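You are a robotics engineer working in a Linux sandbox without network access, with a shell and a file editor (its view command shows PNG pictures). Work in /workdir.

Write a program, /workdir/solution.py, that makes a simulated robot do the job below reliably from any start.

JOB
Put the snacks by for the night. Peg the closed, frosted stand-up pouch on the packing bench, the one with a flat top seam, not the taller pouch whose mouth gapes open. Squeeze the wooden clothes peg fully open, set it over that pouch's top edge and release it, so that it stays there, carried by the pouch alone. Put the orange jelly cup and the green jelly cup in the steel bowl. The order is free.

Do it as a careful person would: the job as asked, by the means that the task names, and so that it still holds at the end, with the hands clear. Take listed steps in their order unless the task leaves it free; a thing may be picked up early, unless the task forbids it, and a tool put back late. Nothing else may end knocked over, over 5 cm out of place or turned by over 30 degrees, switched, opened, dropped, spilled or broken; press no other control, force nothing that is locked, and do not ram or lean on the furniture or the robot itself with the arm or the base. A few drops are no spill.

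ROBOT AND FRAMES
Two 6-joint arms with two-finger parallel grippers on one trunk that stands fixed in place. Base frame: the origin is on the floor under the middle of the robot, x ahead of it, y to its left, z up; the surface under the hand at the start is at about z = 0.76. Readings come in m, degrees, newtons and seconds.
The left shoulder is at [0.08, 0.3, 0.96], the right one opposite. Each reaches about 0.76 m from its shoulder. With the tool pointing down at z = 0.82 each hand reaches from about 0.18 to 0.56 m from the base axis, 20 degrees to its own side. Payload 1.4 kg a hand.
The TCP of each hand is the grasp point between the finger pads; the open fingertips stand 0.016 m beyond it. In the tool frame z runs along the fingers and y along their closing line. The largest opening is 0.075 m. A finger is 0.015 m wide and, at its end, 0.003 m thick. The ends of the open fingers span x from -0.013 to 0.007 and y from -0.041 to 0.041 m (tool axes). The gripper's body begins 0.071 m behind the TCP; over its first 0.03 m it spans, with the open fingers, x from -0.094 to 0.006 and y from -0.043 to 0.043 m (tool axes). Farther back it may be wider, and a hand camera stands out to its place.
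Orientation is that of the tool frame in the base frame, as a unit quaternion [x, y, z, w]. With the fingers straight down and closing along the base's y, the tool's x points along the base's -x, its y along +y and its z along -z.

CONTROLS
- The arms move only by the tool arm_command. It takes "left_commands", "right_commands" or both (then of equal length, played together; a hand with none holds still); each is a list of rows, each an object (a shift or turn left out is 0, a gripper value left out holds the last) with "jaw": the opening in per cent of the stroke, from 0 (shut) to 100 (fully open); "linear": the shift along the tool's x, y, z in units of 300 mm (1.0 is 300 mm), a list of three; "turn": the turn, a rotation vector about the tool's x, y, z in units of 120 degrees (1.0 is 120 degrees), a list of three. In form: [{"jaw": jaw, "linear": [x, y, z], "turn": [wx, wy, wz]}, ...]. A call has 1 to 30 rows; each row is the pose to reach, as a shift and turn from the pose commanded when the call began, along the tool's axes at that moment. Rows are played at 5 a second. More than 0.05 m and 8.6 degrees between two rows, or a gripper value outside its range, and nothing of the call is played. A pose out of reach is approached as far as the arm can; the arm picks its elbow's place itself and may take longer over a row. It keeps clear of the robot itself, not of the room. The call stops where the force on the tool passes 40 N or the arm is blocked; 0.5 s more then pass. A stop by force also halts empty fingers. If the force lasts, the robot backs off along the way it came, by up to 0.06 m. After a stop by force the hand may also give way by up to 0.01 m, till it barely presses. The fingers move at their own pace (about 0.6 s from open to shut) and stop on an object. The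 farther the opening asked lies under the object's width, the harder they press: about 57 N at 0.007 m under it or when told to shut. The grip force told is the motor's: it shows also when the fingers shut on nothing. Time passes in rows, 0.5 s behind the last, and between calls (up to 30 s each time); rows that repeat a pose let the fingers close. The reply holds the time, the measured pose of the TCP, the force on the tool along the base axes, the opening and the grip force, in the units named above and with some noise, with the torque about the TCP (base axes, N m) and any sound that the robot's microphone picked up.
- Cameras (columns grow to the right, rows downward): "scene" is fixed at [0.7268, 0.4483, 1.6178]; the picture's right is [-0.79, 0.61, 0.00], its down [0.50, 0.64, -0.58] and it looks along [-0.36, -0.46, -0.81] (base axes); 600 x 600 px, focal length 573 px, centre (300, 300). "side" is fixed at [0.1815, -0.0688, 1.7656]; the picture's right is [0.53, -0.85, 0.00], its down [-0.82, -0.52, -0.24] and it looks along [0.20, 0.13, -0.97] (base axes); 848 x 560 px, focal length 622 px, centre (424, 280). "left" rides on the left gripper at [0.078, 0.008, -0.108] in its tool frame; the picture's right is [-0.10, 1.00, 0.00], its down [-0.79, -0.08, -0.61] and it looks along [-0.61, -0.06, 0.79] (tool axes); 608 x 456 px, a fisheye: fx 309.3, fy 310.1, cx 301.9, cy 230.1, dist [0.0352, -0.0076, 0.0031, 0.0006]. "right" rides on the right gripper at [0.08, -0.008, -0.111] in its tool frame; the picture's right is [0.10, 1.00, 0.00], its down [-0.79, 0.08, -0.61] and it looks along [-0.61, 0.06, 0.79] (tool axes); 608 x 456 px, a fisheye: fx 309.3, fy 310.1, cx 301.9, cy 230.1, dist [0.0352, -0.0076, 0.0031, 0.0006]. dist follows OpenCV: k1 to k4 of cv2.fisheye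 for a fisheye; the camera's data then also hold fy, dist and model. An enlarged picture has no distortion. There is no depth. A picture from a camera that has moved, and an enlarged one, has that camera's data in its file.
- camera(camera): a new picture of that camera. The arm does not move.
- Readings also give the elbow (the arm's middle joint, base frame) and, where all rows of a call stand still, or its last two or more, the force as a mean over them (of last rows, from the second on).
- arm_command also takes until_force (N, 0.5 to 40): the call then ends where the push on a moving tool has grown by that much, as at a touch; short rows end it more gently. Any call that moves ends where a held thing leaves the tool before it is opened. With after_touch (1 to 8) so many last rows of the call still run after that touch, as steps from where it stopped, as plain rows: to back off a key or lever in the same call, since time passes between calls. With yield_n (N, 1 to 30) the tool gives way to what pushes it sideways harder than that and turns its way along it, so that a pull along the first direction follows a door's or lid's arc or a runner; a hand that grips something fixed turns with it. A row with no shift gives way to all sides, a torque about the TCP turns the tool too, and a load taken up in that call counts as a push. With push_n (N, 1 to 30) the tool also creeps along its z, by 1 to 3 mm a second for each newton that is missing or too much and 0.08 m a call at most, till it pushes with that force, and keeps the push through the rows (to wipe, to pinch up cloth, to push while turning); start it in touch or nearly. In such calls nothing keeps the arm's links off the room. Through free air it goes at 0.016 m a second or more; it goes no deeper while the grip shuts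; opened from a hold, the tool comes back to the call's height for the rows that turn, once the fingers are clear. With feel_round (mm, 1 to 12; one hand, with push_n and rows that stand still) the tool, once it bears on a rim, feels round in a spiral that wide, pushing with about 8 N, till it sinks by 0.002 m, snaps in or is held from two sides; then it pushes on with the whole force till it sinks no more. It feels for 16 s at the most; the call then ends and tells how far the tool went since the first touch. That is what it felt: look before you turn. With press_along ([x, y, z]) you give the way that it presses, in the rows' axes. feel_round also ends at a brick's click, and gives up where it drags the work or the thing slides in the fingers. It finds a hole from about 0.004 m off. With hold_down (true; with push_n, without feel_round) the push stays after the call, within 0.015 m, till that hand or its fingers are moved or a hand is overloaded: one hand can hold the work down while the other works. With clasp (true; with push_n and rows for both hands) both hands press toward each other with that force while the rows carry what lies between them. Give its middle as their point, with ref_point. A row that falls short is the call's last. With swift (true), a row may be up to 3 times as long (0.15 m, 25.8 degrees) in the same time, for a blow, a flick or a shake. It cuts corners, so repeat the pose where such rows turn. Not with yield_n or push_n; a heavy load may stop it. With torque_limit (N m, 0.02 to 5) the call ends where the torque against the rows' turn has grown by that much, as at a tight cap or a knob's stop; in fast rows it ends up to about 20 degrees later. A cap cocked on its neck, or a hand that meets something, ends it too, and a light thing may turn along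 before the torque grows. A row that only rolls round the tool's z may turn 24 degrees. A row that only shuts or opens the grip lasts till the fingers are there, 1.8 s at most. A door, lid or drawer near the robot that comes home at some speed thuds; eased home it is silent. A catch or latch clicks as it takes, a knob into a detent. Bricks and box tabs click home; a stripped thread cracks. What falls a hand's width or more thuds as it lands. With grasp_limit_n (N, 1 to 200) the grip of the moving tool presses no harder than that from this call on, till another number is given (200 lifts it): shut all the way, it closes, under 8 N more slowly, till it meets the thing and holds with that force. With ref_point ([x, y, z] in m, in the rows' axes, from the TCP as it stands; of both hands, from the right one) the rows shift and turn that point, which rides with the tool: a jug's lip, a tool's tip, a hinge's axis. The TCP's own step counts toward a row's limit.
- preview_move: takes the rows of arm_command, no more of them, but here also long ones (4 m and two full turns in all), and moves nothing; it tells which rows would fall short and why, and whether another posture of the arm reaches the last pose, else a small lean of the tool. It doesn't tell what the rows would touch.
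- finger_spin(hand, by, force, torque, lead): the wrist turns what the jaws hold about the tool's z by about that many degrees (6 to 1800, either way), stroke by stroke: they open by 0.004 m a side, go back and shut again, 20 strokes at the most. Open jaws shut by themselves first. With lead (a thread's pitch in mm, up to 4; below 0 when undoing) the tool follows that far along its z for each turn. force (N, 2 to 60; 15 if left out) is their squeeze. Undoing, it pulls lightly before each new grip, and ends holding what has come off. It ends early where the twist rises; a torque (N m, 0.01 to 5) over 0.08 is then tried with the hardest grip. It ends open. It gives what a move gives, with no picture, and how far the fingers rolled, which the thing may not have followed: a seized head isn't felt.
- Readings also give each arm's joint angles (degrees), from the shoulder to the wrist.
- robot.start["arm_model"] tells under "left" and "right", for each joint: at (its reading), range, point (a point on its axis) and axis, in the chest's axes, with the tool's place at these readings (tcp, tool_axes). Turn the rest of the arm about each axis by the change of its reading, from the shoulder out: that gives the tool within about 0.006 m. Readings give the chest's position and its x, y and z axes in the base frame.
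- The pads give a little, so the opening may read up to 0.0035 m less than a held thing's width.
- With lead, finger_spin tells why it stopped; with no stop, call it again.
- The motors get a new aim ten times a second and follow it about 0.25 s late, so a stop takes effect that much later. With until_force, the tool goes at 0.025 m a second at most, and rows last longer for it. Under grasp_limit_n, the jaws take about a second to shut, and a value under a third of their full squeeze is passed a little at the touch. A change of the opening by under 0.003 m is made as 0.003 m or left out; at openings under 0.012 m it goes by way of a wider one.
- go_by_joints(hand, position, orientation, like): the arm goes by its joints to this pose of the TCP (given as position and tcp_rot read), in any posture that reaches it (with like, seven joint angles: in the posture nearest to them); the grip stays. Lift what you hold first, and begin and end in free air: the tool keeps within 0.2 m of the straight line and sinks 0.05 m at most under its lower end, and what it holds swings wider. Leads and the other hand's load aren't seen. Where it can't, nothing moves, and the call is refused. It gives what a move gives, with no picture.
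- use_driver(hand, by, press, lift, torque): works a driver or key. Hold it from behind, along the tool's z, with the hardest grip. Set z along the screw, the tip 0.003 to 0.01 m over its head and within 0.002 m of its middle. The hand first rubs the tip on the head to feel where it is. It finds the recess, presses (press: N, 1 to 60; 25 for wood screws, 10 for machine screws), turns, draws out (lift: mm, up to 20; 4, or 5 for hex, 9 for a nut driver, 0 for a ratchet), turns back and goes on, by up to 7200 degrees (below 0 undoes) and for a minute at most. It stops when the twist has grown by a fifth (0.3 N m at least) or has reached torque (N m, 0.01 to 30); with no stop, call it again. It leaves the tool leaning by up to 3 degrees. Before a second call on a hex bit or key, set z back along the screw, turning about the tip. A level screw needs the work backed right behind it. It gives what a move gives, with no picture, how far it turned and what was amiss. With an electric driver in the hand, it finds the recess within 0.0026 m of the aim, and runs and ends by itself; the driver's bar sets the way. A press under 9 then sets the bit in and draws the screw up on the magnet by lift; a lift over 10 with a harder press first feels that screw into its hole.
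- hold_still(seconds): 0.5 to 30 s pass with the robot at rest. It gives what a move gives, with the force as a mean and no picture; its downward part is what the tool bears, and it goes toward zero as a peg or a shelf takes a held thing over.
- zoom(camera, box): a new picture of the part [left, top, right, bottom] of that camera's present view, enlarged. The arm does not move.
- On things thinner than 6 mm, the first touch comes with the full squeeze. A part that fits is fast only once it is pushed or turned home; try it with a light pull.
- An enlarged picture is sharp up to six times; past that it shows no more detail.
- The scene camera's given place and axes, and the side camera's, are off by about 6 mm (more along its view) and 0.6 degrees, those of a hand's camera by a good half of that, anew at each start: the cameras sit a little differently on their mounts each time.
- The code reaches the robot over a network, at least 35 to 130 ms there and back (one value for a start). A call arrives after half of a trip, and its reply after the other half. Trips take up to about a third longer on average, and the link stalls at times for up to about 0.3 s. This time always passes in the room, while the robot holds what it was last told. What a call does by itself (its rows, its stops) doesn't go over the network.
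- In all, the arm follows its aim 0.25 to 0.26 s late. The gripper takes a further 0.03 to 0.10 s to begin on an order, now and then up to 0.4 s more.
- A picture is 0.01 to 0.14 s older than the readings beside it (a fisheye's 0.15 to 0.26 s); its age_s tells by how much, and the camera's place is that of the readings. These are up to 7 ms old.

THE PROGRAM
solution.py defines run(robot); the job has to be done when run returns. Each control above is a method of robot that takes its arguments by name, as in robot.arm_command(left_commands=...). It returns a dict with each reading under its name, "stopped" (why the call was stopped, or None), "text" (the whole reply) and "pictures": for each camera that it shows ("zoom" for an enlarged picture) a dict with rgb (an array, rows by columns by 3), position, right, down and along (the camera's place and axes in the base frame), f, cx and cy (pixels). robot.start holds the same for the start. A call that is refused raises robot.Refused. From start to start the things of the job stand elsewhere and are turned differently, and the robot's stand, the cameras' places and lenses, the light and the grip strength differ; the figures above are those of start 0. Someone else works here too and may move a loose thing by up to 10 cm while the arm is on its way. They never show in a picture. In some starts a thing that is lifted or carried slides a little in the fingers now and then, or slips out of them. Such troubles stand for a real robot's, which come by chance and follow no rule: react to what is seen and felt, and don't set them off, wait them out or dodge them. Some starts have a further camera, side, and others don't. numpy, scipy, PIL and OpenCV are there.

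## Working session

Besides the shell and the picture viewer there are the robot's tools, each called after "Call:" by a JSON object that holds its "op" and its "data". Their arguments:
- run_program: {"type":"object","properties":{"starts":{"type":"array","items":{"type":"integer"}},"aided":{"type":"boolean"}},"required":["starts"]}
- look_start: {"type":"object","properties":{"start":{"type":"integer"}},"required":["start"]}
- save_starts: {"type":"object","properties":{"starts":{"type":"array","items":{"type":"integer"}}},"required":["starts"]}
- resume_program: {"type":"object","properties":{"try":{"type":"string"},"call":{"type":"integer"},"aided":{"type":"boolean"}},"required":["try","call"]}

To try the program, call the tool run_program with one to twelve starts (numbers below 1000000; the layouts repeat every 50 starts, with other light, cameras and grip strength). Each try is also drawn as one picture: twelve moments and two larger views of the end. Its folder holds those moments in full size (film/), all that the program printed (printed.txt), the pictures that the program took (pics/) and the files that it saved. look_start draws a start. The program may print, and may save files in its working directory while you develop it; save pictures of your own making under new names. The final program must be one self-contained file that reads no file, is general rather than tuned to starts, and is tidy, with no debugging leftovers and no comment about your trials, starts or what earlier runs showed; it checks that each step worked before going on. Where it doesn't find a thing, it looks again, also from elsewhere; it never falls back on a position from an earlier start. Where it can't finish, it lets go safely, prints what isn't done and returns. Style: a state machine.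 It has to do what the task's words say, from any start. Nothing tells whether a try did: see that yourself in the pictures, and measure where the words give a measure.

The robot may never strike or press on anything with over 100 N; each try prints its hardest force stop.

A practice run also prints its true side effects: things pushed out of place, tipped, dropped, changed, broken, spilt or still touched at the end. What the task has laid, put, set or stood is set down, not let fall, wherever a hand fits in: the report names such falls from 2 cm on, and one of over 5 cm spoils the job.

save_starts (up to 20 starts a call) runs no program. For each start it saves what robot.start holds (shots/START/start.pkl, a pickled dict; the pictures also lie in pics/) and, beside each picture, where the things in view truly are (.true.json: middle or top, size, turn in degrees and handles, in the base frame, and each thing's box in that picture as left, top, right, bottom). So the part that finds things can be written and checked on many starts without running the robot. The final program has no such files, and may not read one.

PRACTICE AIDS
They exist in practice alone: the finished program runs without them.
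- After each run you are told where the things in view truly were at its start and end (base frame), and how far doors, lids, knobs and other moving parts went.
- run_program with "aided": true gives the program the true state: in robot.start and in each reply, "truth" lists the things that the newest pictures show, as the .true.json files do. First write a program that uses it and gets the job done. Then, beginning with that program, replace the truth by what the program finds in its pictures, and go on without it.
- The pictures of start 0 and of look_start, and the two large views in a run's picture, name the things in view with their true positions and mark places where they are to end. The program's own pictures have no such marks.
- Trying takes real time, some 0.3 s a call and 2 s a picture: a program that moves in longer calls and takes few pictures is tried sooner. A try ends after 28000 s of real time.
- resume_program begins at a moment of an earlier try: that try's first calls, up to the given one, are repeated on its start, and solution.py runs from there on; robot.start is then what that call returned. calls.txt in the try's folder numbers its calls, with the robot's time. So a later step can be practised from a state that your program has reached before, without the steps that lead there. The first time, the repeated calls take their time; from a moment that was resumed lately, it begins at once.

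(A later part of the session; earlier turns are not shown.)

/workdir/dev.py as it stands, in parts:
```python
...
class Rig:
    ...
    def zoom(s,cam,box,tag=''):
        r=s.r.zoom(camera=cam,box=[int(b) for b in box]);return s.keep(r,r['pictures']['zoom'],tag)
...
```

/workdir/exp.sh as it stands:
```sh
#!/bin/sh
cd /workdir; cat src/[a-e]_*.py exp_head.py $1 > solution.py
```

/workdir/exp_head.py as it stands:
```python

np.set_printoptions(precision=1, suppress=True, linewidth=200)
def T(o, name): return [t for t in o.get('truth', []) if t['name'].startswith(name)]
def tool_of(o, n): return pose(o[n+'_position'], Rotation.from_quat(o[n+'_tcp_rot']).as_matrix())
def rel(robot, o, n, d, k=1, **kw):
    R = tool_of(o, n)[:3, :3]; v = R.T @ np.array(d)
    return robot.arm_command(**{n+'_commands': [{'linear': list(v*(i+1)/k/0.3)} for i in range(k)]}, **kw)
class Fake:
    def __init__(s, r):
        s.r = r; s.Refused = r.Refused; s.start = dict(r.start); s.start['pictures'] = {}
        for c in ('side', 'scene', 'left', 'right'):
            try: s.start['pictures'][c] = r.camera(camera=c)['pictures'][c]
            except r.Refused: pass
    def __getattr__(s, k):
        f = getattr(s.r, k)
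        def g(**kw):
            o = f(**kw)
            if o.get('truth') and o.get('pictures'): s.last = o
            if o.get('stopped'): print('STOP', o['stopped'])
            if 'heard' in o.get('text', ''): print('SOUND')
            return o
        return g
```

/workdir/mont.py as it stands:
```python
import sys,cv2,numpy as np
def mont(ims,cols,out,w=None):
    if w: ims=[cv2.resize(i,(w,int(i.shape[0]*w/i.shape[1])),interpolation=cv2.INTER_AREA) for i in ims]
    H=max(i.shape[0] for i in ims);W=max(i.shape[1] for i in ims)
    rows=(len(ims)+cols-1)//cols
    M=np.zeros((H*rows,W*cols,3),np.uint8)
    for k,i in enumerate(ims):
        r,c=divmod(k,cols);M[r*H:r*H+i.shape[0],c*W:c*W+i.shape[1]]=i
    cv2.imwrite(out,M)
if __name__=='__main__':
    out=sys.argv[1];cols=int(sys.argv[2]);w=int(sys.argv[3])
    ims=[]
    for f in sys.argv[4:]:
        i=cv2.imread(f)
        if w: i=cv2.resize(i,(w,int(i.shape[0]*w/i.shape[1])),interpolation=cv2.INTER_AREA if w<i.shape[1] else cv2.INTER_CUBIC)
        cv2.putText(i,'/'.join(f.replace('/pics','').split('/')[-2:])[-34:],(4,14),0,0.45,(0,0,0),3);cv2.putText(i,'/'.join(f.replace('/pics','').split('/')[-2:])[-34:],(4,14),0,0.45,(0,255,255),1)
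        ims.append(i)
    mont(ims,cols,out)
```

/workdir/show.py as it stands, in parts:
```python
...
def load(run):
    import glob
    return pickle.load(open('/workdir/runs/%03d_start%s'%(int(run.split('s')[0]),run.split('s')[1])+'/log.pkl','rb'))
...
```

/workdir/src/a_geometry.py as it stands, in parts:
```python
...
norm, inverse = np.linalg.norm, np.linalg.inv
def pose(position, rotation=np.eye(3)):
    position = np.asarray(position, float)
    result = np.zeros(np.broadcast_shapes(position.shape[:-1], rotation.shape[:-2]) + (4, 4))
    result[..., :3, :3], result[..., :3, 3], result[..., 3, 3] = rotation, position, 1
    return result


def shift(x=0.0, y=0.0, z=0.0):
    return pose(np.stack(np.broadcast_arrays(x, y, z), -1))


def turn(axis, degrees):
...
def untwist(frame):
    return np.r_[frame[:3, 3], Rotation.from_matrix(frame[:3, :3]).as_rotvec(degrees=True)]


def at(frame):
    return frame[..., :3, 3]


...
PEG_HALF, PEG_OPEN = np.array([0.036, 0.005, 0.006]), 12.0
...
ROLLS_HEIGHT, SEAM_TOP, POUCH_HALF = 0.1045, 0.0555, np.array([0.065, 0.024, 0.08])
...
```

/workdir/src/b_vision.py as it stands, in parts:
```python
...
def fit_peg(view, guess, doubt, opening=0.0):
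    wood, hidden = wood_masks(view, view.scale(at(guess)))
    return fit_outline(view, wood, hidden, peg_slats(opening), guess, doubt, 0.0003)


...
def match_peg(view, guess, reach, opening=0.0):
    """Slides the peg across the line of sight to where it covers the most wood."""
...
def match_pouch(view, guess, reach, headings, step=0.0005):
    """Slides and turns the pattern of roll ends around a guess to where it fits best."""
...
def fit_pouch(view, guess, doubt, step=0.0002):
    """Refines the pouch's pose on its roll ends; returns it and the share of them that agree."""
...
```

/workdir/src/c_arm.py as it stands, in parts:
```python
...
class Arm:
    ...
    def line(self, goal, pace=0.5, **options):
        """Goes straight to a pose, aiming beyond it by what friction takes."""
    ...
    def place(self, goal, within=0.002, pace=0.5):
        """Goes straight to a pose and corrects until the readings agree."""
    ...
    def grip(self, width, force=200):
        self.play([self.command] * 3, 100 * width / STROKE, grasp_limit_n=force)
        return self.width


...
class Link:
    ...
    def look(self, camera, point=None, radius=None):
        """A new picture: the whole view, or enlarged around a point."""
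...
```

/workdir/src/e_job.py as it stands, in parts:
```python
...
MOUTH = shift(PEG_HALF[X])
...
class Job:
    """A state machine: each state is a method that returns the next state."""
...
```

View /workdir/v/a.png

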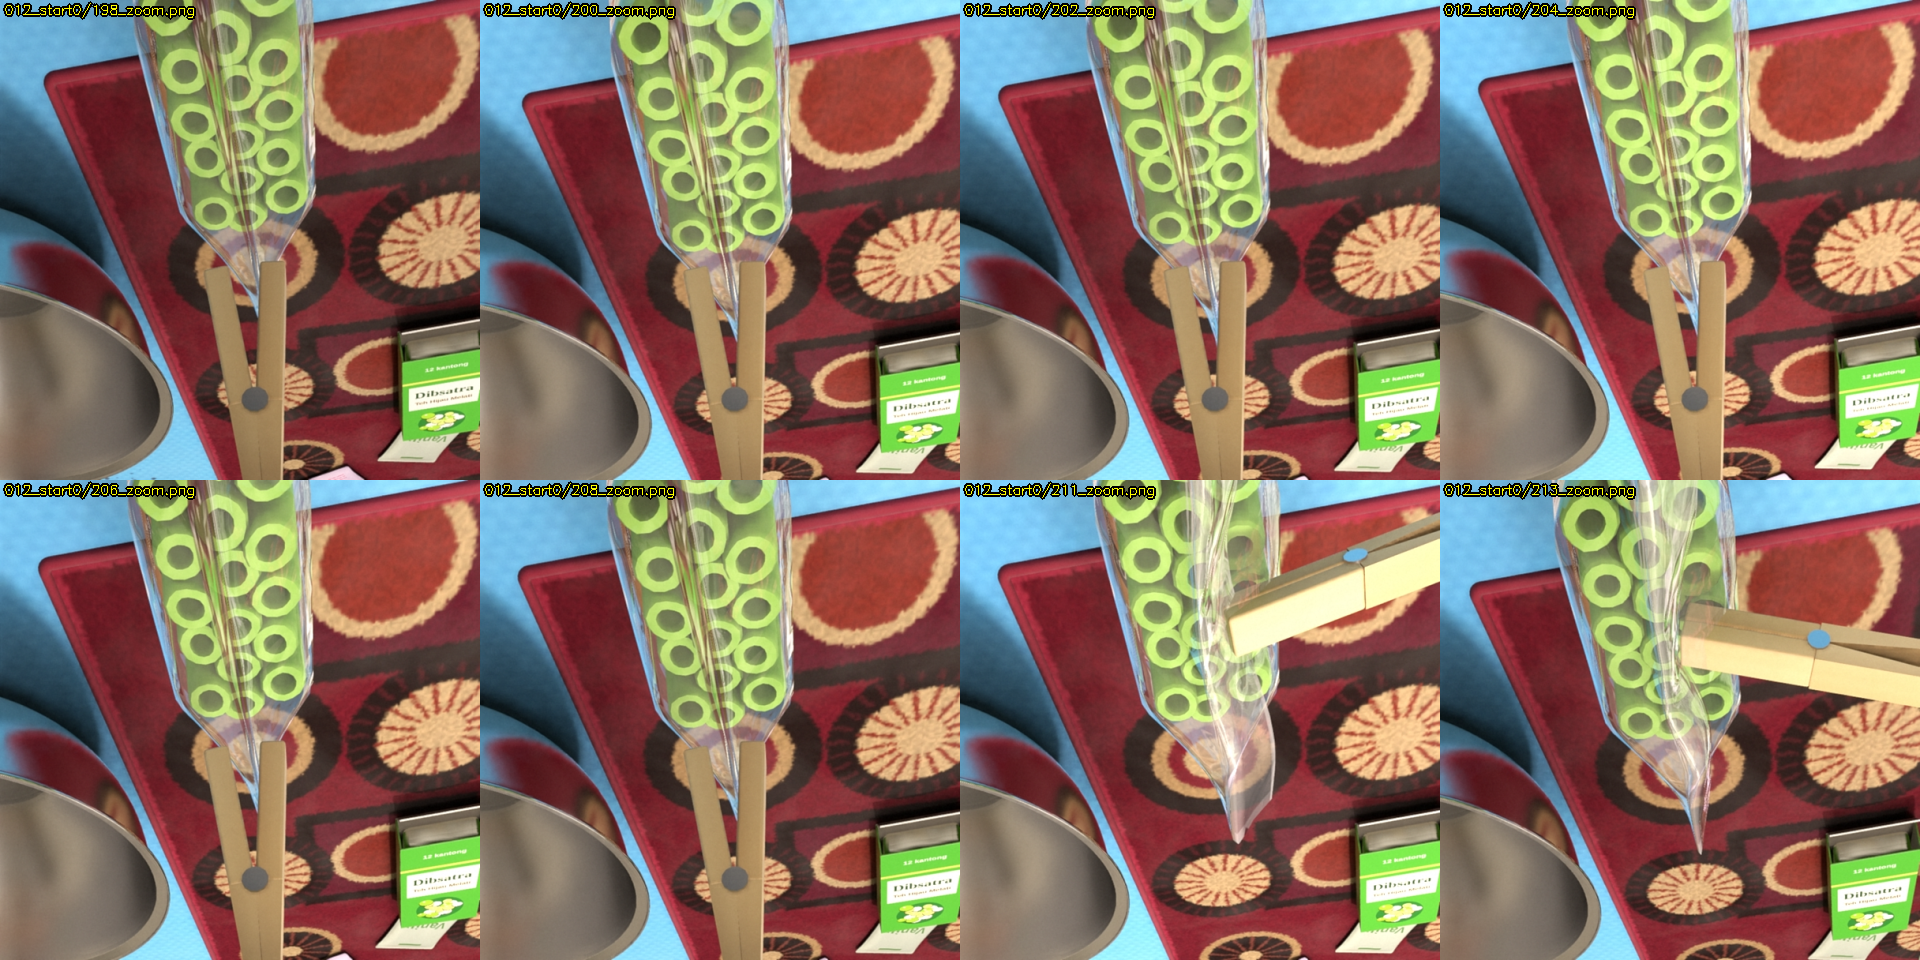

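```bash
cd /workdir && cat > e3.py <<'EOF'
import pickle
def run(robot):
    robot = Fake(robot); job = Job(robot); L = job.link; arm = job.arms['left']
    L.offsets['left'] = np.array([7.1, -1.1, -9.]) / 1000
    L.gains['left'] = pickle.load(open('/workdir/runs/009_start0/fit079.pkl','rb'))['gain']
    d = pickle.load(open('/workdir/runs/009_start0/fit079.pkl','rb')); grip = inverse(d['tool']) @ d['out'][0]
    pouch = pickle.load(open('/workdir/runs/009_start0/fit078.pkl','rb'))['out'][0]
    def see(tag):
        nonlocal pouch, grip
        view = L.look('left', at(arm.tool @ grip @ MOUTH), 0.05)
        pouch, q = fit_pouch(view, match_pouch(view, pouch, 0.01, range(-4, 5, 2)), (0.005, 0.005, 0.008, 3, 3, 3))
        peg, q2 = fit_peg(view, arm.tool @ grip, (0.001, 0.001, 0.001, 0.5, 2, 1), PEG_OPEN)
        now = inverse(pouch) @ peg @ MOUTH
        if tag: print(tag, (at(now) - [0, 0, SEAM_TOP]) * 1000, f'{q:.2f} {q2:.2f}', arm.width, L.readings['left_contact_force'], [(t['centre'], t.get('tilt'), t.get('yaw')) for t in T(robot.last, 'clothes')[1:] + T(robot.last, 'green')])
        return at(now) - [0, 0, SEAM_TOP]
    dy = 0.002
    for i in range(5):
        p = see('')
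        miss = np.array([-0.01, dy, 0.003]) - p
        if abs(miss[1]) < 0.0004 and abs(miss[2]) < 0.002: break
        arm.line(pose(pouch[:3, :3] @ miss) @ arm.tool, 0.3)
    p = see(f'dy {dy} hover')
    for i in range(9):
        arm.line(pose(pouch[:3, :3] @ [0, dy - p[1], -0.003]) @ arm.tool, 0.15)
        p = see('   down')
        if arm.width < 0.002: break
    print(T(robot.last, 'green'))
    for w in (0.008, 0.012, 0.016, 0.03):
        arm.grip(w); see(f'open {w}')
    arm.line(arm.tool @ shift(z=-0.03)); see('back')
    robot.hold_still(seconds=3); see('end')
    print(T(robot.last, 'green'))
EOF
./exp.sh e3.py
```

```text
(no output)
```

Call:
{"op": "resume_program", "data": {"try": "009_start0", "call": 161, "aided": true}}

```text
start 0: the program ran to its end; ended at 246 s after 30 calls; force stops 0; side effects: none; picture: runs/013_start0/film.png
truly, at the start (base frame, m): clothes peg jaw middle [0.34, 0.041, 0.769], turned to -0.0 degrees (shut 0.0, open 12.0); clothes peg middle [0.34, 0.036, 0.763], turned 86.0 degrees; green wafer roll pouch middle [0.479, 0.111, 0.84], turned -2.0 degrees; jelly cup middle [0.464, 0.33, 0.771], turned -63.0 degrees; steel mixing bowl middle [0.628, -0.046, 0.805], turned 6.0 degrees; jelly cup middle [0.389, -0.115, 0.771], turned -42.0 degrees; sealer timer dial middle [0.561, -0.365, 0.791], turned to 0.0 degrees (shut 0.0, open 240.0); memo pad middle [0.579, 0.33, 0.764], turned -110.0 degrees; clear wrapper middle [0.621, 0.361, 0.76], its own corners [[0.588, 0.399, 0.76], [0.58, 0.33, 0.76], [0.655, 0.322, 0.76], [0.662, 0.391, 0.76]], 100% lying open; sealer arm middle [0.713, -0.37, 0.902], turned to -0.0 degrees (shut 0.0, open 20.0); heat sealer middle [0.73, -0.37, 0.809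], turned -90.0 degrees; tea carton flap middle [0.727, 0.212, 0.768], turned to 52.0 degrees (shut 0.0, open 88.0); foil tea packet middle [0.795, 0.217, 0.77], turned 94.0 degrees; tea carton middle [0.793, 0.217, 0.772], turned 94.0 degrees
truly, at the end (base frame, m): clothes peg jaw middle [0.367, 0.295, 0.765], turned to -0.0 degrees (shut 0.0, open 12.0); clothes peg middle [0.362, 0.302, 0.765], turned 1.0 degrees; green wafer roll pouch middle [0.479, 0.111, 0.839]; jelly cup middle [0.635, -0.066, 0.798], turned -93.0 degrees; steel mixing bowl middle [0.628, -0.046, 0.805], turned 6.0 degrees; jelly cup middle [0.635, -0.068, 0.775], turned -19.0 degrees; sealer timer dial middle [0.561, -0.365, 0.791], turned to 0.0 degrees (shut 0.0, open 240.0); memo pad middle [0.579, 0.33, 0.764], turned -110.0 degrees; tea carton flap middle [0.727, 0.212, 0.768], turned to 52.0 degrees (shut 0.0, open 88.0); sealer arm middle [0.713, -0.37, 0.902], turned to -0.0 degrees (shut 0.0, open 20.0); clear wrapper middle [0.621, 0.361, 0.76], its own corners [[0.588, 0.399, 0.76], [0.58, 0.33, 0.76], [0.655, 0.322, 0.76], [0.662, 0.391, 0.76]], 100% lying open; foil tea packet middle [0.795, 0.217, 0.77], turned 94.0 degrees; tea carton middle [0.793, 0.217, 0.772], turned 94.0 degrees
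truly, parts that move: clothes peg jaw turns from 0 (shut) to 12 (open) degrees: -0 at the start, -0 to 12 on the way, -0 at the end; sealer timer dial turns from 0 (shut) to 240 (open) degrees: 0 at the start, 0 to 0 on the way, 0 at the end; sealer arm turns from 0 (shut) to 20 (open) degrees: -0 at the start, -0 to -0 on the way, -0 at the end; tea carton flap turns from 0 (shut) to 88 (open) degrees: 52 at the start, 52 to 52 on the way, 52 at the end
dy 0.002 hover [-11.1   2.    1.5] 0.88 0.76 0.0055 [-4.2, 2.0, -1.4] [([0.469, 0.111, 0.959], 96, -124.0), ([0.479, 0.111, 0.84], 0, -2.0)]
   down [-9.3  1.6  0.6] 0.81 0.77 0.0055 [-0.6, -0.5, 2.1] [([0.471, 0.111, 0.959], 96, -122.0), ([0.479, 0.111, 0.84], 0, -2.0)]
   down [-10.2   1.8  -1.2] 0.81 0.77 0.0055 [4.2, -2.4, 3.3] [([0.471, 0.11, 0.957], 96, -133.0), ([0.479, 0.11, 0.84], 0, -2.0)]
STOP stopped in row 2 (left hand): the held thing left the tool; the commanded pose is now the measured one
   down [-10.9   1.1  -3.3] 0.69 0.27 0.0 [0.4, -2.2, 1.5] [([0.469, 0.111, 0.93], 94, -6.0), ([0.479, 0.112, 0.839], None, None)]
[{'name': 'green wafer roll pouch', 'centre': [0.479, 0.112, 0.839], 'corners': [[0.544, 0.116, 0.919], [0.414, 0.116, 0.885], [0.414, 0.11, 0.919], [0.543, 0.11, 0.885]], 'top_z': 0.919}]
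SOUND
open 0.008 [-8.9  2.4 -1.7] 0.81 0.34 0.008 [0.3, 0.4, 0.3] [([0.362, 0.302, 0.765], 90, 1.0), ([0.479, 0.112, 0.839], None, None)]
open 0.012 [-8.1 -0.6 -3.5] 0.88 0.44 0.012 [-0.1, -0.3, -0.2] [([0.362, 0.302, 0.765], 90, 1.0), ([0.479, 0.111, 0.839], None, None)]
open 0.016 [-8.3  3.8 -3.4] 0.88 0.39 0.016 [0.2, 0.7, 0.2] [([0.362, 0.302, 0.765], 90, 1.0), ([0.479, 0.111, 0.839], None, None)]
open 0.03 [-8.1  3.2 -3.9] 0.88 0.38 0.03 [-0.6, 0.4, -0.6] [([0.362, 0.302, 0.765], 90, 1.0), ([0.479, 0.111, 0.839], None, None)]
back [-26.    4.7  17.4] 0.94 0.42 0.03 [0.7, 0.5, -1.5] [([0.362, 0.302, 0.765], 90, 1.0), ([0.479, 0.111, 0.839], None, None)]
end [-26.5   4.5  17.3] 0.94 0.41 0.03 [0.7, 0.5, -1.5] [([0.362, 0.302, 0.765], 90, 1.0), ([0.479, 0.111, 0.839], None, None)]
[{'name': 'green wafer roll pouch', 'centre': [0.479, 0.111, 0.839], 'corners': [[0.544, 0.116, 0.918], [0.414, 0.115, 0.885], [0.414, 0.11, 0.908], [0.544, 0.107, 0.885]], 'top_z': 0.919}]
```

```bash
cd /workdir && cat > e4.py <<'EOF'
import pickle
def run(robot):
    robot = Fake(robot); job = Job(robot); L = job.link; arm = job.arms['left']
    for d in [(0,0,0.005),(0,0,0.005),(0,0,0.01),(0,0,0.02),(-0.02,0,0),(0,0.03,0),(0,-0.03,0),(0,0,-0.02),(0,0,0.03),(0,0,-0.03),(0,0,0.03),(0,0,-0.03),(0,0,0.03),(0,0,-0.03)]:
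        arm.line(shift(*d) @ arm.tool, 0.3)
        print(L.readings['time'], d, arm.width)
        if arm.width < 0.002: break
EOF
./exp.sh e4.py
```

```text
(no output)
```

Call:
{"op": "resume_program", "data": {"try": "009_start0", "call": 161, "aided": true}}

```text
start 0: the program ran to its end; ended at 230 s after 12 calls; force stops 0; side effects: peg was dropped, not set down; picture: runs/014_start0/film.png
truly, at the start (base frame, m): clothes peg jaw middle [0.34, 0.041, 0.769], turned to -0.0 degrees (shut 0.0, open 12.0); clothes peg middle [0.34, 0.036, 0.763], turned 86.0 degrees; green wafer roll pouch middle [0.479, 0.111, 0.84], turned -2.0 degrees; jelly cup middle [0.464, 0.33, 0.771], turned -63.0 degrees; steel mixing bowl middle [0.628, -0.046, 0.805], turned 6.0 degrees; jelly cup middle [0.389, -0.115, 0.771], turned -42.0 degrees; sealer timer dial middle [0.561, -0.365, 0.791], turned to 0.0 degrees (shut 0.0, open 240.0); memo pad middle [0.579, 0.33, 0.764], turned -110.0 degrees; clear wrapper middle [0.621, 0.361, 0.76], its own corners [[0.588, 0.399, 0.76], [0.58, 0.33, 0.76], [0.655, 0.322, 0.76], [0.662, 0.391, 0.76]], 100% lying open; sealer arm middle [0.713, -0.37, 0.902], turned to -0.0 degrees (shut 0.0, open 20.0); heat sealer middle [0.73, -0.37, 0.809], turned -90.0 degrees; tea carton flap middle [0.727, 0.212, 0.768], turned to 52.0 degrees (shut 0.0, open 88.0); foil tea packet middle [0.795, 0.217, 0.77], turned 94.0 degrees; tea carton middle [0.793, 0.217, 0.772], turned 94.0 degrees
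truly, at the end (base frame, m): clothes peg jaw middle [0.503, 0.186, 0.765], turned to -0.0 degrees (shut 0.0, open 12.0); clothes peg middle [0.511, 0.184, 0.765], turned 111.0 degrees; green wafer roll pouch middle [0.479, 0.111, 0.84], turned -2.0 degrees; jelly cup middle [0.635, -0.066, 0.798], turned -93.0 degrees; steel mixing bowl middle [0.628, -0.046, 0.805], turned 6.0 degrees; jelly cup middle [0.635, -0.068, 0.775], turned -19.0 degrees; sealer timer dial middle [0.561, -0.365, 0.791], turned to 0.0 degrees (shut 0.0, open 240.0); memo pad middle [0.579, 0.33, 0.764], turned -110.0 degrees; tea carton flap middle [0.727, 0.212, 0.768], turned to 52.0 degrees (shut 0.0, open 88.0); sealer arm middle [0.713, -0.37, 0.902], turned to -0.0 degrees (shut 0.0, open 20.0); clear wrapper middle [0.621, 0.361, 0.76], its own corners [[0.588, 0.399, 0.76], [0.58, 0.33, 0.76], [0.655, 0.322, 0.76], [0.662, 0.391, 0.76]], 100% lying open; foil tea packet middle [0.795, 0.217, 0.77], turned 94.0 degrees; tea carton middle [0.793, 0.217, 0.772], turned 94.0 degrees
truly, parts that move: clothes peg jaw turns from 0 (shut) to 12 (open) degrees: -0 at the start, -0 to 12 on the way, -0 at the end; sealer timer dial turns from 0 (shut) to 240 (open) degrees: 0 at the start, 0 to 0 on the way, 0 at the end; sealer arm turns from 0 (shut) to 20 (open) degrees: -0 at the start, -0 to -0 on the way, -0 at the end; tea carton flap turns from 0 (shut) to 88 (open) degrees: 52 at the start, 52 to 52 on the way, 52 at the end
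220.5 (0, 0, 0.005) 0.0055
221.5 (0, 0, 0.005) 0.0055
222.7 (0, 0, 0.01) 0.0055
224.1 (0, 0, 0.02) 0.0055
225.5 (-0.02, 0, 0) 0.0055
227.1 (0, 0.03, 0) 0.0055
228.7 (0, -0.03, 0) 0.0055
STOP stopped in row 3 (left hand): the held thing left the tool; the commanded pose is now the measured one
SOUND
230.1 (0, 0, -0.02) 0.0
```

```bash
cd /workdir && cat > e4.py <<'EOF'
import pickle
def run(robot):
    robot = Fake(robot); job = Job(robot); L = job.link; arm = job.arms['left']
    def pic(): robot.zoom(camera='left', box=[220,90,390,260])
    for i in range(6):
        pic()
        o = robot.hold_still(seconds=8); print(o['time'], o['left_width'], o['left_grasp_force'])
        if o['left_width'] < 0.002: break
    pic()
EOF
./exp.sh e4.py
```

```text
(no output)
```

Call:
{"op": "resume_program", "data": {"try": "009_start0", "call": 161}}

```text
start 0: the program ran to its end; ended at 237 s after 9 calls; force stops 0; side effects: none; picture: runs/015_start0/film.png
truly, at the start (base frame, m): clothes peg jaw middle [0.34, 0.041, 0.769], turned to -0.0 degrees (shut 0.0, open 12.0); clothes peg middle [0.34, 0.036, 0.763], turned 86.0 degrees; green wafer roll pouch middle [0.479, 0.111, 0.84], turned -2.0 degrees; jelly cup middle [0.464, 0.33, 0.771], turned -63.0 degrees; steel mixing bowl middle [0.628, -0.046, 0.805], turned 6.0 degrees; jelly cup middle [0.389, -0.115, 0.771], turned -42.0 degrees; sealer timer dial middle [0.561, -0.365, 0.791], turned to 0.0 degrees (shut 0.0, open 240.0); memo pad middle [0.579, 0.33, 0.764], turned -110.0 degrees; clear wrapper middle [0.621, 0.361, 0.76], its own corners [[0.588, 0.399, 0.76], [0.58, 0.33, 0.76], [0.655, 0.322, 0.76], [0.662, 0.391, 0.76]], 100% lying open; sealer arm middle [0.713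, -0.37, 0.902], turned to -0.0 degrees (shut 0.0, open 20.0); heat sealer middle [0.73, -0.37, 0.809], turned -90.0 degrees; tea carton flap middle [0.727, 0.212, 0.768], turned to 52.0 degrees (shut 0.0, open 88.0); foil tea packet middle [0.795, 0.217, 0.77], turned 94.0 degrees; tea carton middle [0.793, 0.217, 0.772], turned 94.0 degrees
truly, at the end (base frame, m): clothes peg jaw middle [0.521, 0.173, 0.765], turned to -0.0 degrees (shut 0.0, open 12.0); clothes peg middle [0.518, 0.181, 0.765], turned -16.0 degrees; green wafer roll pouch middle [0.478, 0.113, 0.837]; jelly cup middle [0.635, -0.066, 0.798], turned -93.0 degrees; steel mixing bowl middle [0.628, -0.046, 0.805], turned 6.0 degrees; jelly cup middle [0.635, -0.068, 0.775], turned -19.0 degrees; sealer timer dial middle [0.561, -0.365, 0.791], turned to 0.0 degrees (shut 0.0, open 240.0); memo pad middle [0.579, 0.33, 0.764], turned -110.0 degrees; tea carton flap middle [0.727, 0.212, 0.768], turned to 52.0 degrees (shut 0.0, open 88.0); clear wrapper middle [0.621, 0.361, 0.76], its own corners [[0.588, 0.399, 0.76], [0.58, 0.33, 0.76], [0.655, 0.322, 0.76], [0.662, 0.391, 0.76]], 100% lying open; sealer arm middle [0.713, -0.37, 0.902], turned to -0.0 degrees (shut 0.0, open 20.0); foil tea packet middle [0.795, 0.217, 0.77], turned 94.0 degrees; tea carton middle [0.793, 0.217, 0.772], turned 94.0 degrees
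truly, parts that move: clothes peg jaw turns from 0 (shut) to 12 (open) degrees: -0 at the start, -0 to 12 on the way, -0 at the end; sealer timer dial turns from 0 (shut) to 240 (open) degrees: 0 at the start, 0 to 0 on the way, 0 at the end; sealer arm turns from 0 (shut) to 20 (open) degrees: -0 at the start, -0 to -0 on the way, -0 at the end; tea carton flap turns from 0 (shut) to 88 (open) degrees: 52 at the start, 52 to 52 on the way, 52 at the end
228.2 0.0055 56.8
236.9 0.0 41.6
```

```bash
cd /workdir && cat > e4.py <<'EOF'
import pickle
def run(robot):
    robot = Fake(robot); job = Job(robot); L = job.link; arm = job.arms['left']
    def pic(): robot.zoom(camera='left', box=[262,160,362,260])
    for i in range(30):
        pic()
        o = robot.hold_still(seconds=0.7); print(o['time'], o['left_width'], o['left_grasp_force'], end=' | ')
        if o['left_width'] < 0.002: break
    pic()
EOF
./exp.sh e4.py
```

```text
(no output)
```

Call:
{"op": "resume_program", "data": {"try": "009_start0", "call": 161}}

```text
start 0: the program ran to its end; ended at 236 s after 29 calls; force stops 0; side effects: none; picture: runs/016_start0/film.png
truly, at the start (base frame, m): clothes peg jaw middle [0.34, 0.041, 0.769], turned to -0.0 degrees (shut 0.0, open 12.0); clothes peg middle [0.34, 0.036, 0.763], turned 86.0 degrees; green wafer roll pouch middle [0.479, 0.111, 0.84], turned -2.0 degrees; jelly cup middle [0.464, 0.33, 0.771], turned -63.0 degrees; steel mixing bowl middle [0.628, -0.046, 0.805], turned 6.0 degrees; jelly cup middle [0.389, -0.115, 0.771], turned -42.0 degrees; sealer timer dial middle [0.561, -0.365, 0.791], turned to 0.0 degrees (shut 0.0, open 240.0); memo pad middle [0.579, 0.33, 0.764], turned -110.0 degrees; clear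 wrapper middle [0.621, 0.361, 0.76], its own corners [[0.588, 0.399, 0.76], [0.58, 0.33, 0.76], [0.655, 0.322, 0.76], [0.662, 0.391, 0.76]], 100% lying open; sealer arm middle [0.713, -0.37, 0.902], turned to -0.0 degrees (shut 0.0, open 20.0); heat sealer middle [0.73, -0.37, 0.809], turned -90.0 degrees; tea carton flap middle [0.727, 0.212, 0.768], turned to 52.0 degrees (shut 0.0, open 88.0); foil tea packet middle [0.795, 0.217, 0.77], turned 94.0 degrees; tea carton middle [0.793, 0.217, 0.772], turned 94.0 degrees
truly, at the end (base frame, m): clothes peg jaw middle [0.521, 0.173, 0.765], turned to -0.0 degrees (shut 0.0, open 12.0); clothes peg middle [0.518, 0.181, 0.765], turned -16.0 degrees; green wafer roll pouch middle [0.478, 0.112, 0.837]; jelly cup middle [0.635, -0.066, 0.798], turned -93.0 degrees; steel mixing bowl middle [0.628, -0.046, 0.805], turned 6.0 degrees; jelly cup middle [0.635, -0.068, 0.775], turned -19.0 degrees; sealer timer dial middle [0.561, -0.365, 0.791], turned to 0.0 degrees (shut 0.0, open 240.0); memo pad middle [0.579, 0.33, 0.764], turned -110.0 degrees; tea carton flap middle [0.727, 0.212, 0.768], turned to 52.0 degrees (shut 0.0, open 88.0); clear wrapper middle [0.621, 0.361, 0.76], its own corners [[0.588, 0.399, 0.76], [0.58, 0.33, 0.76], [0.655, 0.322, 0.76], [0.662, 0.391, 0.76]], 100% lying open; sealer arm middle [0.713, -0.37, 0.902], turned to -0.0 degrees (shut 0.0, open 20.0); foil tea packet middle [0.795, 0.217, 0.77], turned 94.0 degrees; tea carton middle [0.793, 0.217, 0.772], turned 94.0 degrees
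truly, parts that move: clothes peg jaw turns from 0 (shut) to 12 (open) degrees: -0 at the start, -0 to 12 on the way, -0 at the end; sealer timer dial turns from 0 (shut) to 240 (open) degrees: 0 at the start, 0 to 0 on the way, 0 at the end; sealer arm turns from 0 (shut) to 20 (open) degrees: -0 at the start, -0 to -0 on the way, -0 at the end; tea carton flap turns from 0 (shut) to 88 (open) degrees: 52 at the start, 52 to 52 on the way, 52 at the end
220.9 0.0055 56.7 | 222.3 0.0055 57.3 | 223.7 0.0055 56.9 | 225.1 0.0055 57.0 | 226.5 0.0055 56.3 | 227.9 0.0055 56.8 | 229.3 0.0055 57.2 | 230.7 0.0055 57.2 | 232.1 0.0055 56.9 | 233.4 0.0055 57.0 | 234.8 0.0055 56.9 | 236.2 0.0 41.4 |
```

```bash
cd /workdir && R=runs/016_start0; F=($(ls $R/pics/*zoom.png)); echo ${#F[@]}; python3 mont.py v/a.png 4 480 runs/009_start0/pics/170_zoom.png ${F[0]} ${F[3]} ${F[6]} ${F[9]} ${F[10]} ${F[11]} ${F[12]}
python3 - <<'EOF'
import cv2,glob,numpy as np
F=sorted(glob.glob('/workdir/runs/016_start0/pics/*zoom.png'))
a=[cv2.imread(f,0).astype(np.float32) for f in F]
print(a[0].shape)
for i,b in enumerate(a[:12]):
    r=cv2.matchTemplate(b[0:200,150:400],a[0][20:150,200:340],cv2.TM_CCOEFF_NORMED); print(i,np.unravel_index(r.argmax(),r.shape),r.max())
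EOF
```

```text
13
(608, 608)
0 (np.int64(20), np.int64(50)) 1.0
1 (np.int64(19), np.int64(50)) 0.9911428
2 (np.int64(19), np.int64(50)) 0.997857
3 (np.int64(18), np.int64(51)) 0.98767656
4 (np.int64(18), np.int64(50)) 0.9951956
5 (np.int64(18), np.int64(50)) 0.996956
6 (np.int64(17), np.int64(50)) 0.98856723
7 (np.int64(17), np.int64(50)) 0.99580675
8 (np.int64(17), np.int64(50)) 0.99550056
9 (np.int64(16), np.int64(50)) 0.98953986
10 (np.int64(16), np.int64(50)) 0.9954936
11 (np.int64(16), np.int64(50)) 0.9955599
```

View /workdir/v/a.png

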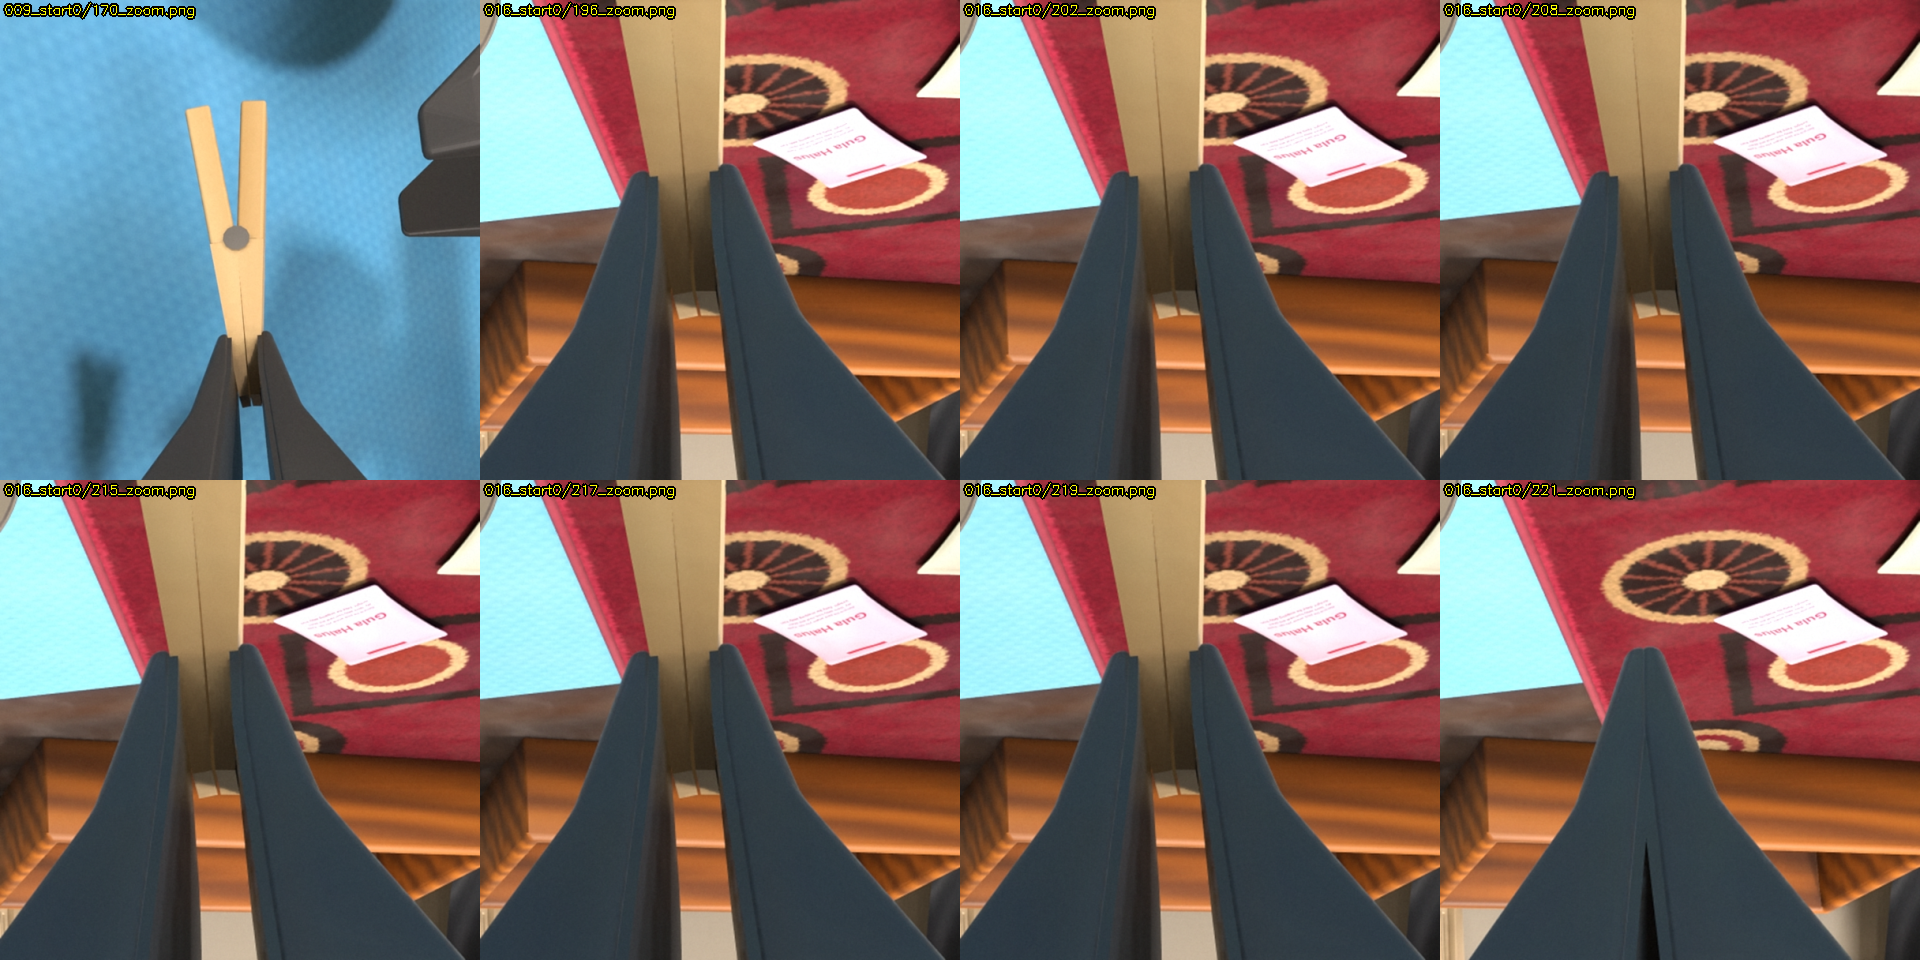

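```bash
cd /workdir && cat > e4.py <<'EOF'
import pickle
def run(robot):
    robot = Fake(robot); job = Job(robot); L = job.link; arm = job.arms['left']
    def pic():
        z = robot.zoom(camera='left', box=[220,90,390,260]); return T(z, 'clothes peg jaw')
    arm.line(shift(z=0.03) @ arm.tool, 0.3)
    print(pic())
    for F in (40, 30, 22, 17, 14, 11):
        arm.grip(0, F); arm.grip(0, F)
        print(F, arm.width, L.readings['left_grasp_force'], [list(t.values())[2:] for t in pic()])
        if arm.width < 0.002: return
    arm.grip(0, 20)
    for i in range(30):
        arm.line(shift(0, 0.03 * (-1) ** i, 0.02 * (-1) ** i) @ arm.tool, 0.5)
        if i % 5 == 4: print(L.readings['time'], arm.width, [list(t.values())[2:] for t in pic()])
        if arm.width < 0.002: break
EOF
./exp.sh e4.py
```

```text
(no output)
```

Call:
{"op": "resume_program", "data": {"try": "009_start0", "call": 161, "aided": true}}

```text
start 0: the program ran to its end; ended at 241 s after 27 calls; force stops 0; side effects: peg was dropped, not set down; picture: runs/017_start0/film.png
truly, at the start (base frame, m): clothes peg jaw middle [0.34, 0.041, 0.769], turned to -0.0 degrees (shut 0.0, open 12.0); clothes peg middle [0.34, 0.036, 0.763], turned 86.0 degrees; green wafer roll pouch middle [0.479, 0.111, 0.84], turned -2.0 degrees; jelly cup middle [0.464, 0.33, 0.771], turned -63.0 degrees; steel mixing bowl middle [0.628, -0.046, 0.805], turned 6.0 degrees; jelly cup middle [0.389, -0.115, 0.771], turned -42.0 degrees; sealer timer dial middle [0.561, -0.365, 0.791], turned to 0.0 degrees (shut 0.0, open 240.0); memo pad middle [0.579, 0.33, 0.764], turned -110.0 degrees; clear wrapper middle [0.621, 0.361, 0.76], its own corners [[0.588, 0.399, 0.76], [0.58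, 0.33, 0.76], [0.655, 0.322, 0.76], [0.662, 0.391, 0.76]], 100% lying open; sealer arm middle [0.713, -0.37, 0.902], turned to -0.0 degrees (shut 0.0, open 20.0); heat sealer middle [0.73, -0.37, 0.809], turned -90.0 degrees; tea carton flap middle [0.727, 0.212, 0.768], turned to 52.0 degrees (shut 0.0, open 88.0); foil tea packet middle [0.795, 0.217, 0.77], turned 94.0 degrees; tea carton middle [0.793, 0.217, 0.772], turned 94.0 degrees
truly, at the end (base frame, m): clothes peg jaw middle [0.507, 0.16, 0.769], turned to -0.0 degrees (shut 0.0, open 12.0); clothes peg middle [0.511, 0.157, 0.763], turned 132.0 degrees; green wafer roll pouch middle [0.479, 0.111, 0.84], turned -2.0 degrees; jelly cup middle [0.635, -0.066, 0.798], turned -93.0 degrees; steel mixing bowl middle [0.628, -0.046, 0.805], turned 6.0 degrees; jelly cup middle [0.635, -0.068, 0.775], turned -19.0 degrees; sealer timer dial middle [0.561, -0.365, 0.791], turned to 0.0 degrees (shut 0.0, open 240.0); memo pad middle [0.579, 0.33, 0.764], turned -110.0 degrees; tea carton flap middle [0.727, 0.212, 0.768], turned to 52.0 degrees (shut 0.0, open 88.0); sealer arm middle [0.713, -0.37, 0.902], turned to -0.0 degrees (shut 0.0, open 20.0); clear wrapper middle [0.621, 0.361, 0.76], its own corners [[0.588, 0.399, 0.76], [0.58, 0.33, 0.76], [0.655, 0.322, 0.76], [0.662, 0.391, 0.76]], 100% lying open; foil tea packet middle [0.795, 0.217, 0.77], turned 94.0 degrees; tea carton middle [0.793, 0.217, 0.772], turned 94.0 degrees
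truly, parts that move: clothes peg jaw turns from 0 (shut) to 12 (open) degrees: -0 at the start, -0 to 12 on the way, -0 at the end; sealer timer dial turns from 0 (shut) to 240 (open) degrees: 0 at the start, 0 to 0 on the way, 0 at the end; sealer arm turns from 0 (shut) to 20 (open) degrees: -0 at the start, -0 to -0 on the way, -0 at the end; tea carton flap turns from 0 (shut) to 88 (open) degrees: 52 at the start, 52 to 52 on the way, 52 at the end
[{'name': 'clothes peg jaw', 'centre': [0.471, 0.115, 0.984], 'moves': 'turns', 'axis': [1.0, -0.05, -0.05], 'pivot': [0.471, 0.111, 0.988], 'now': 12.0, 'shut_open': [0.0, 12.0]}]
40 0.0057 35.8 [['turns', [1.0, -0.05, -0.05], [0.471, 0.111, 0.989], 12.0, [0.0, 12.0]]]
30 0.006 29.1 [['turns', [1.0, -0.05, -0.05], [0.471, 0.111, 0.989], 12.0, [0.0, 12.0]]]
22 0.006 23.7 [['turns', [1.0, -0.05, -0.06], [0.471, 0.112, 0.988], 12.0, [0.0, 12.0]]]
17 0.006 17.8 [['turns', [1.0, -0.05, -0.06], [0.471, 0.112, 0.988], 12.0, [0.0, 12.0]]]
14 0.006 17.8 [['turns', [1.0, -0.05, -0.06], [0.471, 0.112, 0.988], 12.0, [0.0, 12.0]]]
11 0.0063 12.2 [['turns', [1.0, -0.05, -0.06], [0.471, 0.112, 0.988], 12.0, [0.0, 12.0]]]
STOP stopped in row 5 (left hand): the held thing left the tool; the commanded pose is now the measured one
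SOUND
```

```bash
cd /workdir && cat > e5.py <<'EOF'
import pickle
DEEP, F = 0.007, 25
def run(robot):
    robot = Fake(robot); job = Job(robot); L = job.link; arm = job.arms['left']; giver = job.arms['right']
    L.offsets['left'] = np.array([7.1, -1.1, -9.]) / 1000
    d = pickle.load(open('/workdir/runs/009_start0/fit070.pkl','rb')); L.gains['left'] = d['gain']; peg = d['out'][0]
    arm.place(arm.tool @ shift(0.574 * DEEP, 0, 0.819 * DEEP), 0.001, 0.3)
    grip = inverse(arm.tool) @ peg
    arm.grip(0, F); giver.grip(0.03); giver.line(giver.tool @ shift(z=-0.05))
    def see():
        nonlocal grip
        view = L.look('left', at(arm.tool @ grip), 0.05)
        p, q = fit_peg(view, match_peg(view, arm.tool @ grip, 0.006, PEG_OPEN), (0.003, 0.003, 0.002, 1, 5, 3), PEG_OPEN)
        grip = inverse(arm.tool) @ p
        print(L.readings['time'], arm.width, L.readings['left_grasp_force'], f'{q:.2f}', np.round(untwist(grip @ turn(X, 90))*[1000,1000,1000,1,1,1], 2).tolist(), [t.get('now') for t in T(robot.last, 'clothes peg jaw')])
    see()
    for i in range(80):
        arm.line(shift(0, 0.02 * (-1) ** i, 0.04 * (-1) ** i) @ arm.tool, 0.5)
        if i % 8 == 7: see()
        if arm.width < 0.002: print(L.readings['time']); break
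EOF
./exp.sh e5.py
```

```text
(no output)
```

Call:
{"op": "resume_program", "data": {"try": "009_start0", "call": 139, "aided": true}}

```text
start 0: the program crashed; ended at 311 s after 87 calls; force stops 0; side effects: peg is still touched; peg jaw is still touched; picture: runs/018_start0/film.png
truly, at the start (base frame, m): clothes peg jaw middle [0.34, 0.041, 0.769], turned to -0.0 degrees (shut 0.0, open 12.0); clothes peg middle [0.34, 0.036, 0.763], turned 86.0 degrees; green wafer roll pouch middle [0.479, 0.111, 0.84], turned -2.0 degrees; jelly cup middle [0.464, 0.33, 0.771], turned -63.0 degrees; steel mixing bowl middle [0.628, -0.046, 0.805], turned 6.0 degrees; jelly cup middle [0.389, -0.115, 0.771], turned -42.0 degrees; sealer timer dial middle [0.561, -0.365, 0.791], turned to 0.0 degrees (shut 0.0, open 240.0); memo pad middle [0.579, 0.33, 0.764], turned -110.0 degrees; clear wrapper middle [0.621, 0.361, 0.76], its own corners [[0.588, 0.399, 0.76], [0.58, 0.33, 0.76], [0.655, 0.322, 0.76], [0.662, 0.391, 0.76]], 100% lying open; sealer arm middle [0.713, -0.37, 0.902], turned to -0.0 degrees (shut 0.0, open 20.0); heat sealer middle [0.73, -0.37, 0.809], turned -90.0 degrees; tea carton flap middle [0.727, 0.212, 0.768], turned to 52.0 degrees (shut 0.0, open 88.0); foil tea packet middle [0.795, 0.217, 0.77], turned 94.0 degrees; tea carton middle [0.793, 0.217, 0.772], turned 94.0 degrees
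truly, at the end (base frame, m): clothes peg jaw middle [0.427, -0.017, 0.809], turned to 12.0 degrees (shut 0.0, open 12.0); clothes peg middle [0.422, -0.011, 0.81], turned -5.0 degrees; green wafer roll pouch middle [0.479, 0.111, 0.84], turned -2.0 degrees; jelly cup middle [0.635, -0.066, 0.798], turned -93.0 degrees; steel mixing bowl middle [0.628, -0.046, 0.805], turned 6.0 degrees; jelly cup middle [0.635, -0.068, 0.775], turned -19.0 degrees; memo pad middle [0.579, 0.33, 0.764], turned -110.0 degrees; sealer timer dial middle [0.561, -0.365, 0.791], turned to 0.0 degrees (shut 0.0, open 240.0); tea carton flap middle [0.727, 0.212, 0.768], turned to 52.0 degrees (shut 0.0, open 88.0); clear wrapper middle [0.621, 0.361, 0.76], its own corners [[0.588, 0.399, 0.76], [0.58, 0.33, 0.76], [0.655, 0.322, 0.76], [0.662, 0.391, 0.76]], 100% lying open
truly, parts that move: clothes peg jaw turns from 0 (shut) to 12 (open) degrees: -0 at the start, -0 to 12 on the way, 12 at the end; sealer timer dial turns from 0 (shut) to 240 (open) degrees: 0 at the start, 0 to 0 on the way, 0 at the end; sealer arm turns from 0 (shut) to 20 (open) degrees: -0 at the start, -0 to -0 on the way, -0 at the end; tea carton flap turns from 0 (shut) to 88 (open) degrees: 52 at the start, 52 to 52 on the way, 52 at the end
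SOUND
197.4 0.0077 25.8 0.94 [10.64, -0.2, 28.55, 0.68, -55.49, 0.45] [12.0]
210.5 0.0077 26.0 0.94 [10.11, -0.58, 30.17, 0.41, -56.09, -0.72] [12.0]
223.7 0.0077 26.0 0.95 [10.31, -0.72, 31.0, 0.23, -56.26, -0.94] [12.0]
236.8 0.0075 24.2 0.94 [10.71, -0.32, 32.75, 0.18, -56.47, -0.74] [12.0]
250.0 0.0073 22.8 0.94 [11.6, -0.54, 33.25, -0.05, -58.07, -0.66] [12.0]
263.4 0.0073 23.0 0.94 [12.04, -0.52, 33.25, -0.14, -58.5, -0.68] [12.0]
277.4 0.007 21.6 0.95 [13.38, -0.32, 33.46, -0.43, -60.33, -0.46] [12.0]
291.8 0.0063 48.8 0.93 [14.2, -0.66, 34.05, -0.05, -61.53, -1.24] [12.0]
306.6 0.0063 48.7 0.94 [13.56, -0.28, 35.11, 0.21, -60.61, -0.88] [12.0]
Traceback (most recent call last):
  File "solution.py", line 1274, in run
    arm.line(shift(0, 0.02 * (-1) ** i, 0.04 * (-1) ** i) @ arm.tool, 0.5)
    ~~~~~~~~^^^^^^^^^^^^^^^^^^^^^^^^^^^^^^^^^^^^^^^^^^^^^^^^^^^^^^^^^^^^^^
  File "solution.py", line 573, in line
    raise Setback(f'the {self.name} arm cannot reach')
<run_path>.Setback: the left arm cannot reach
```

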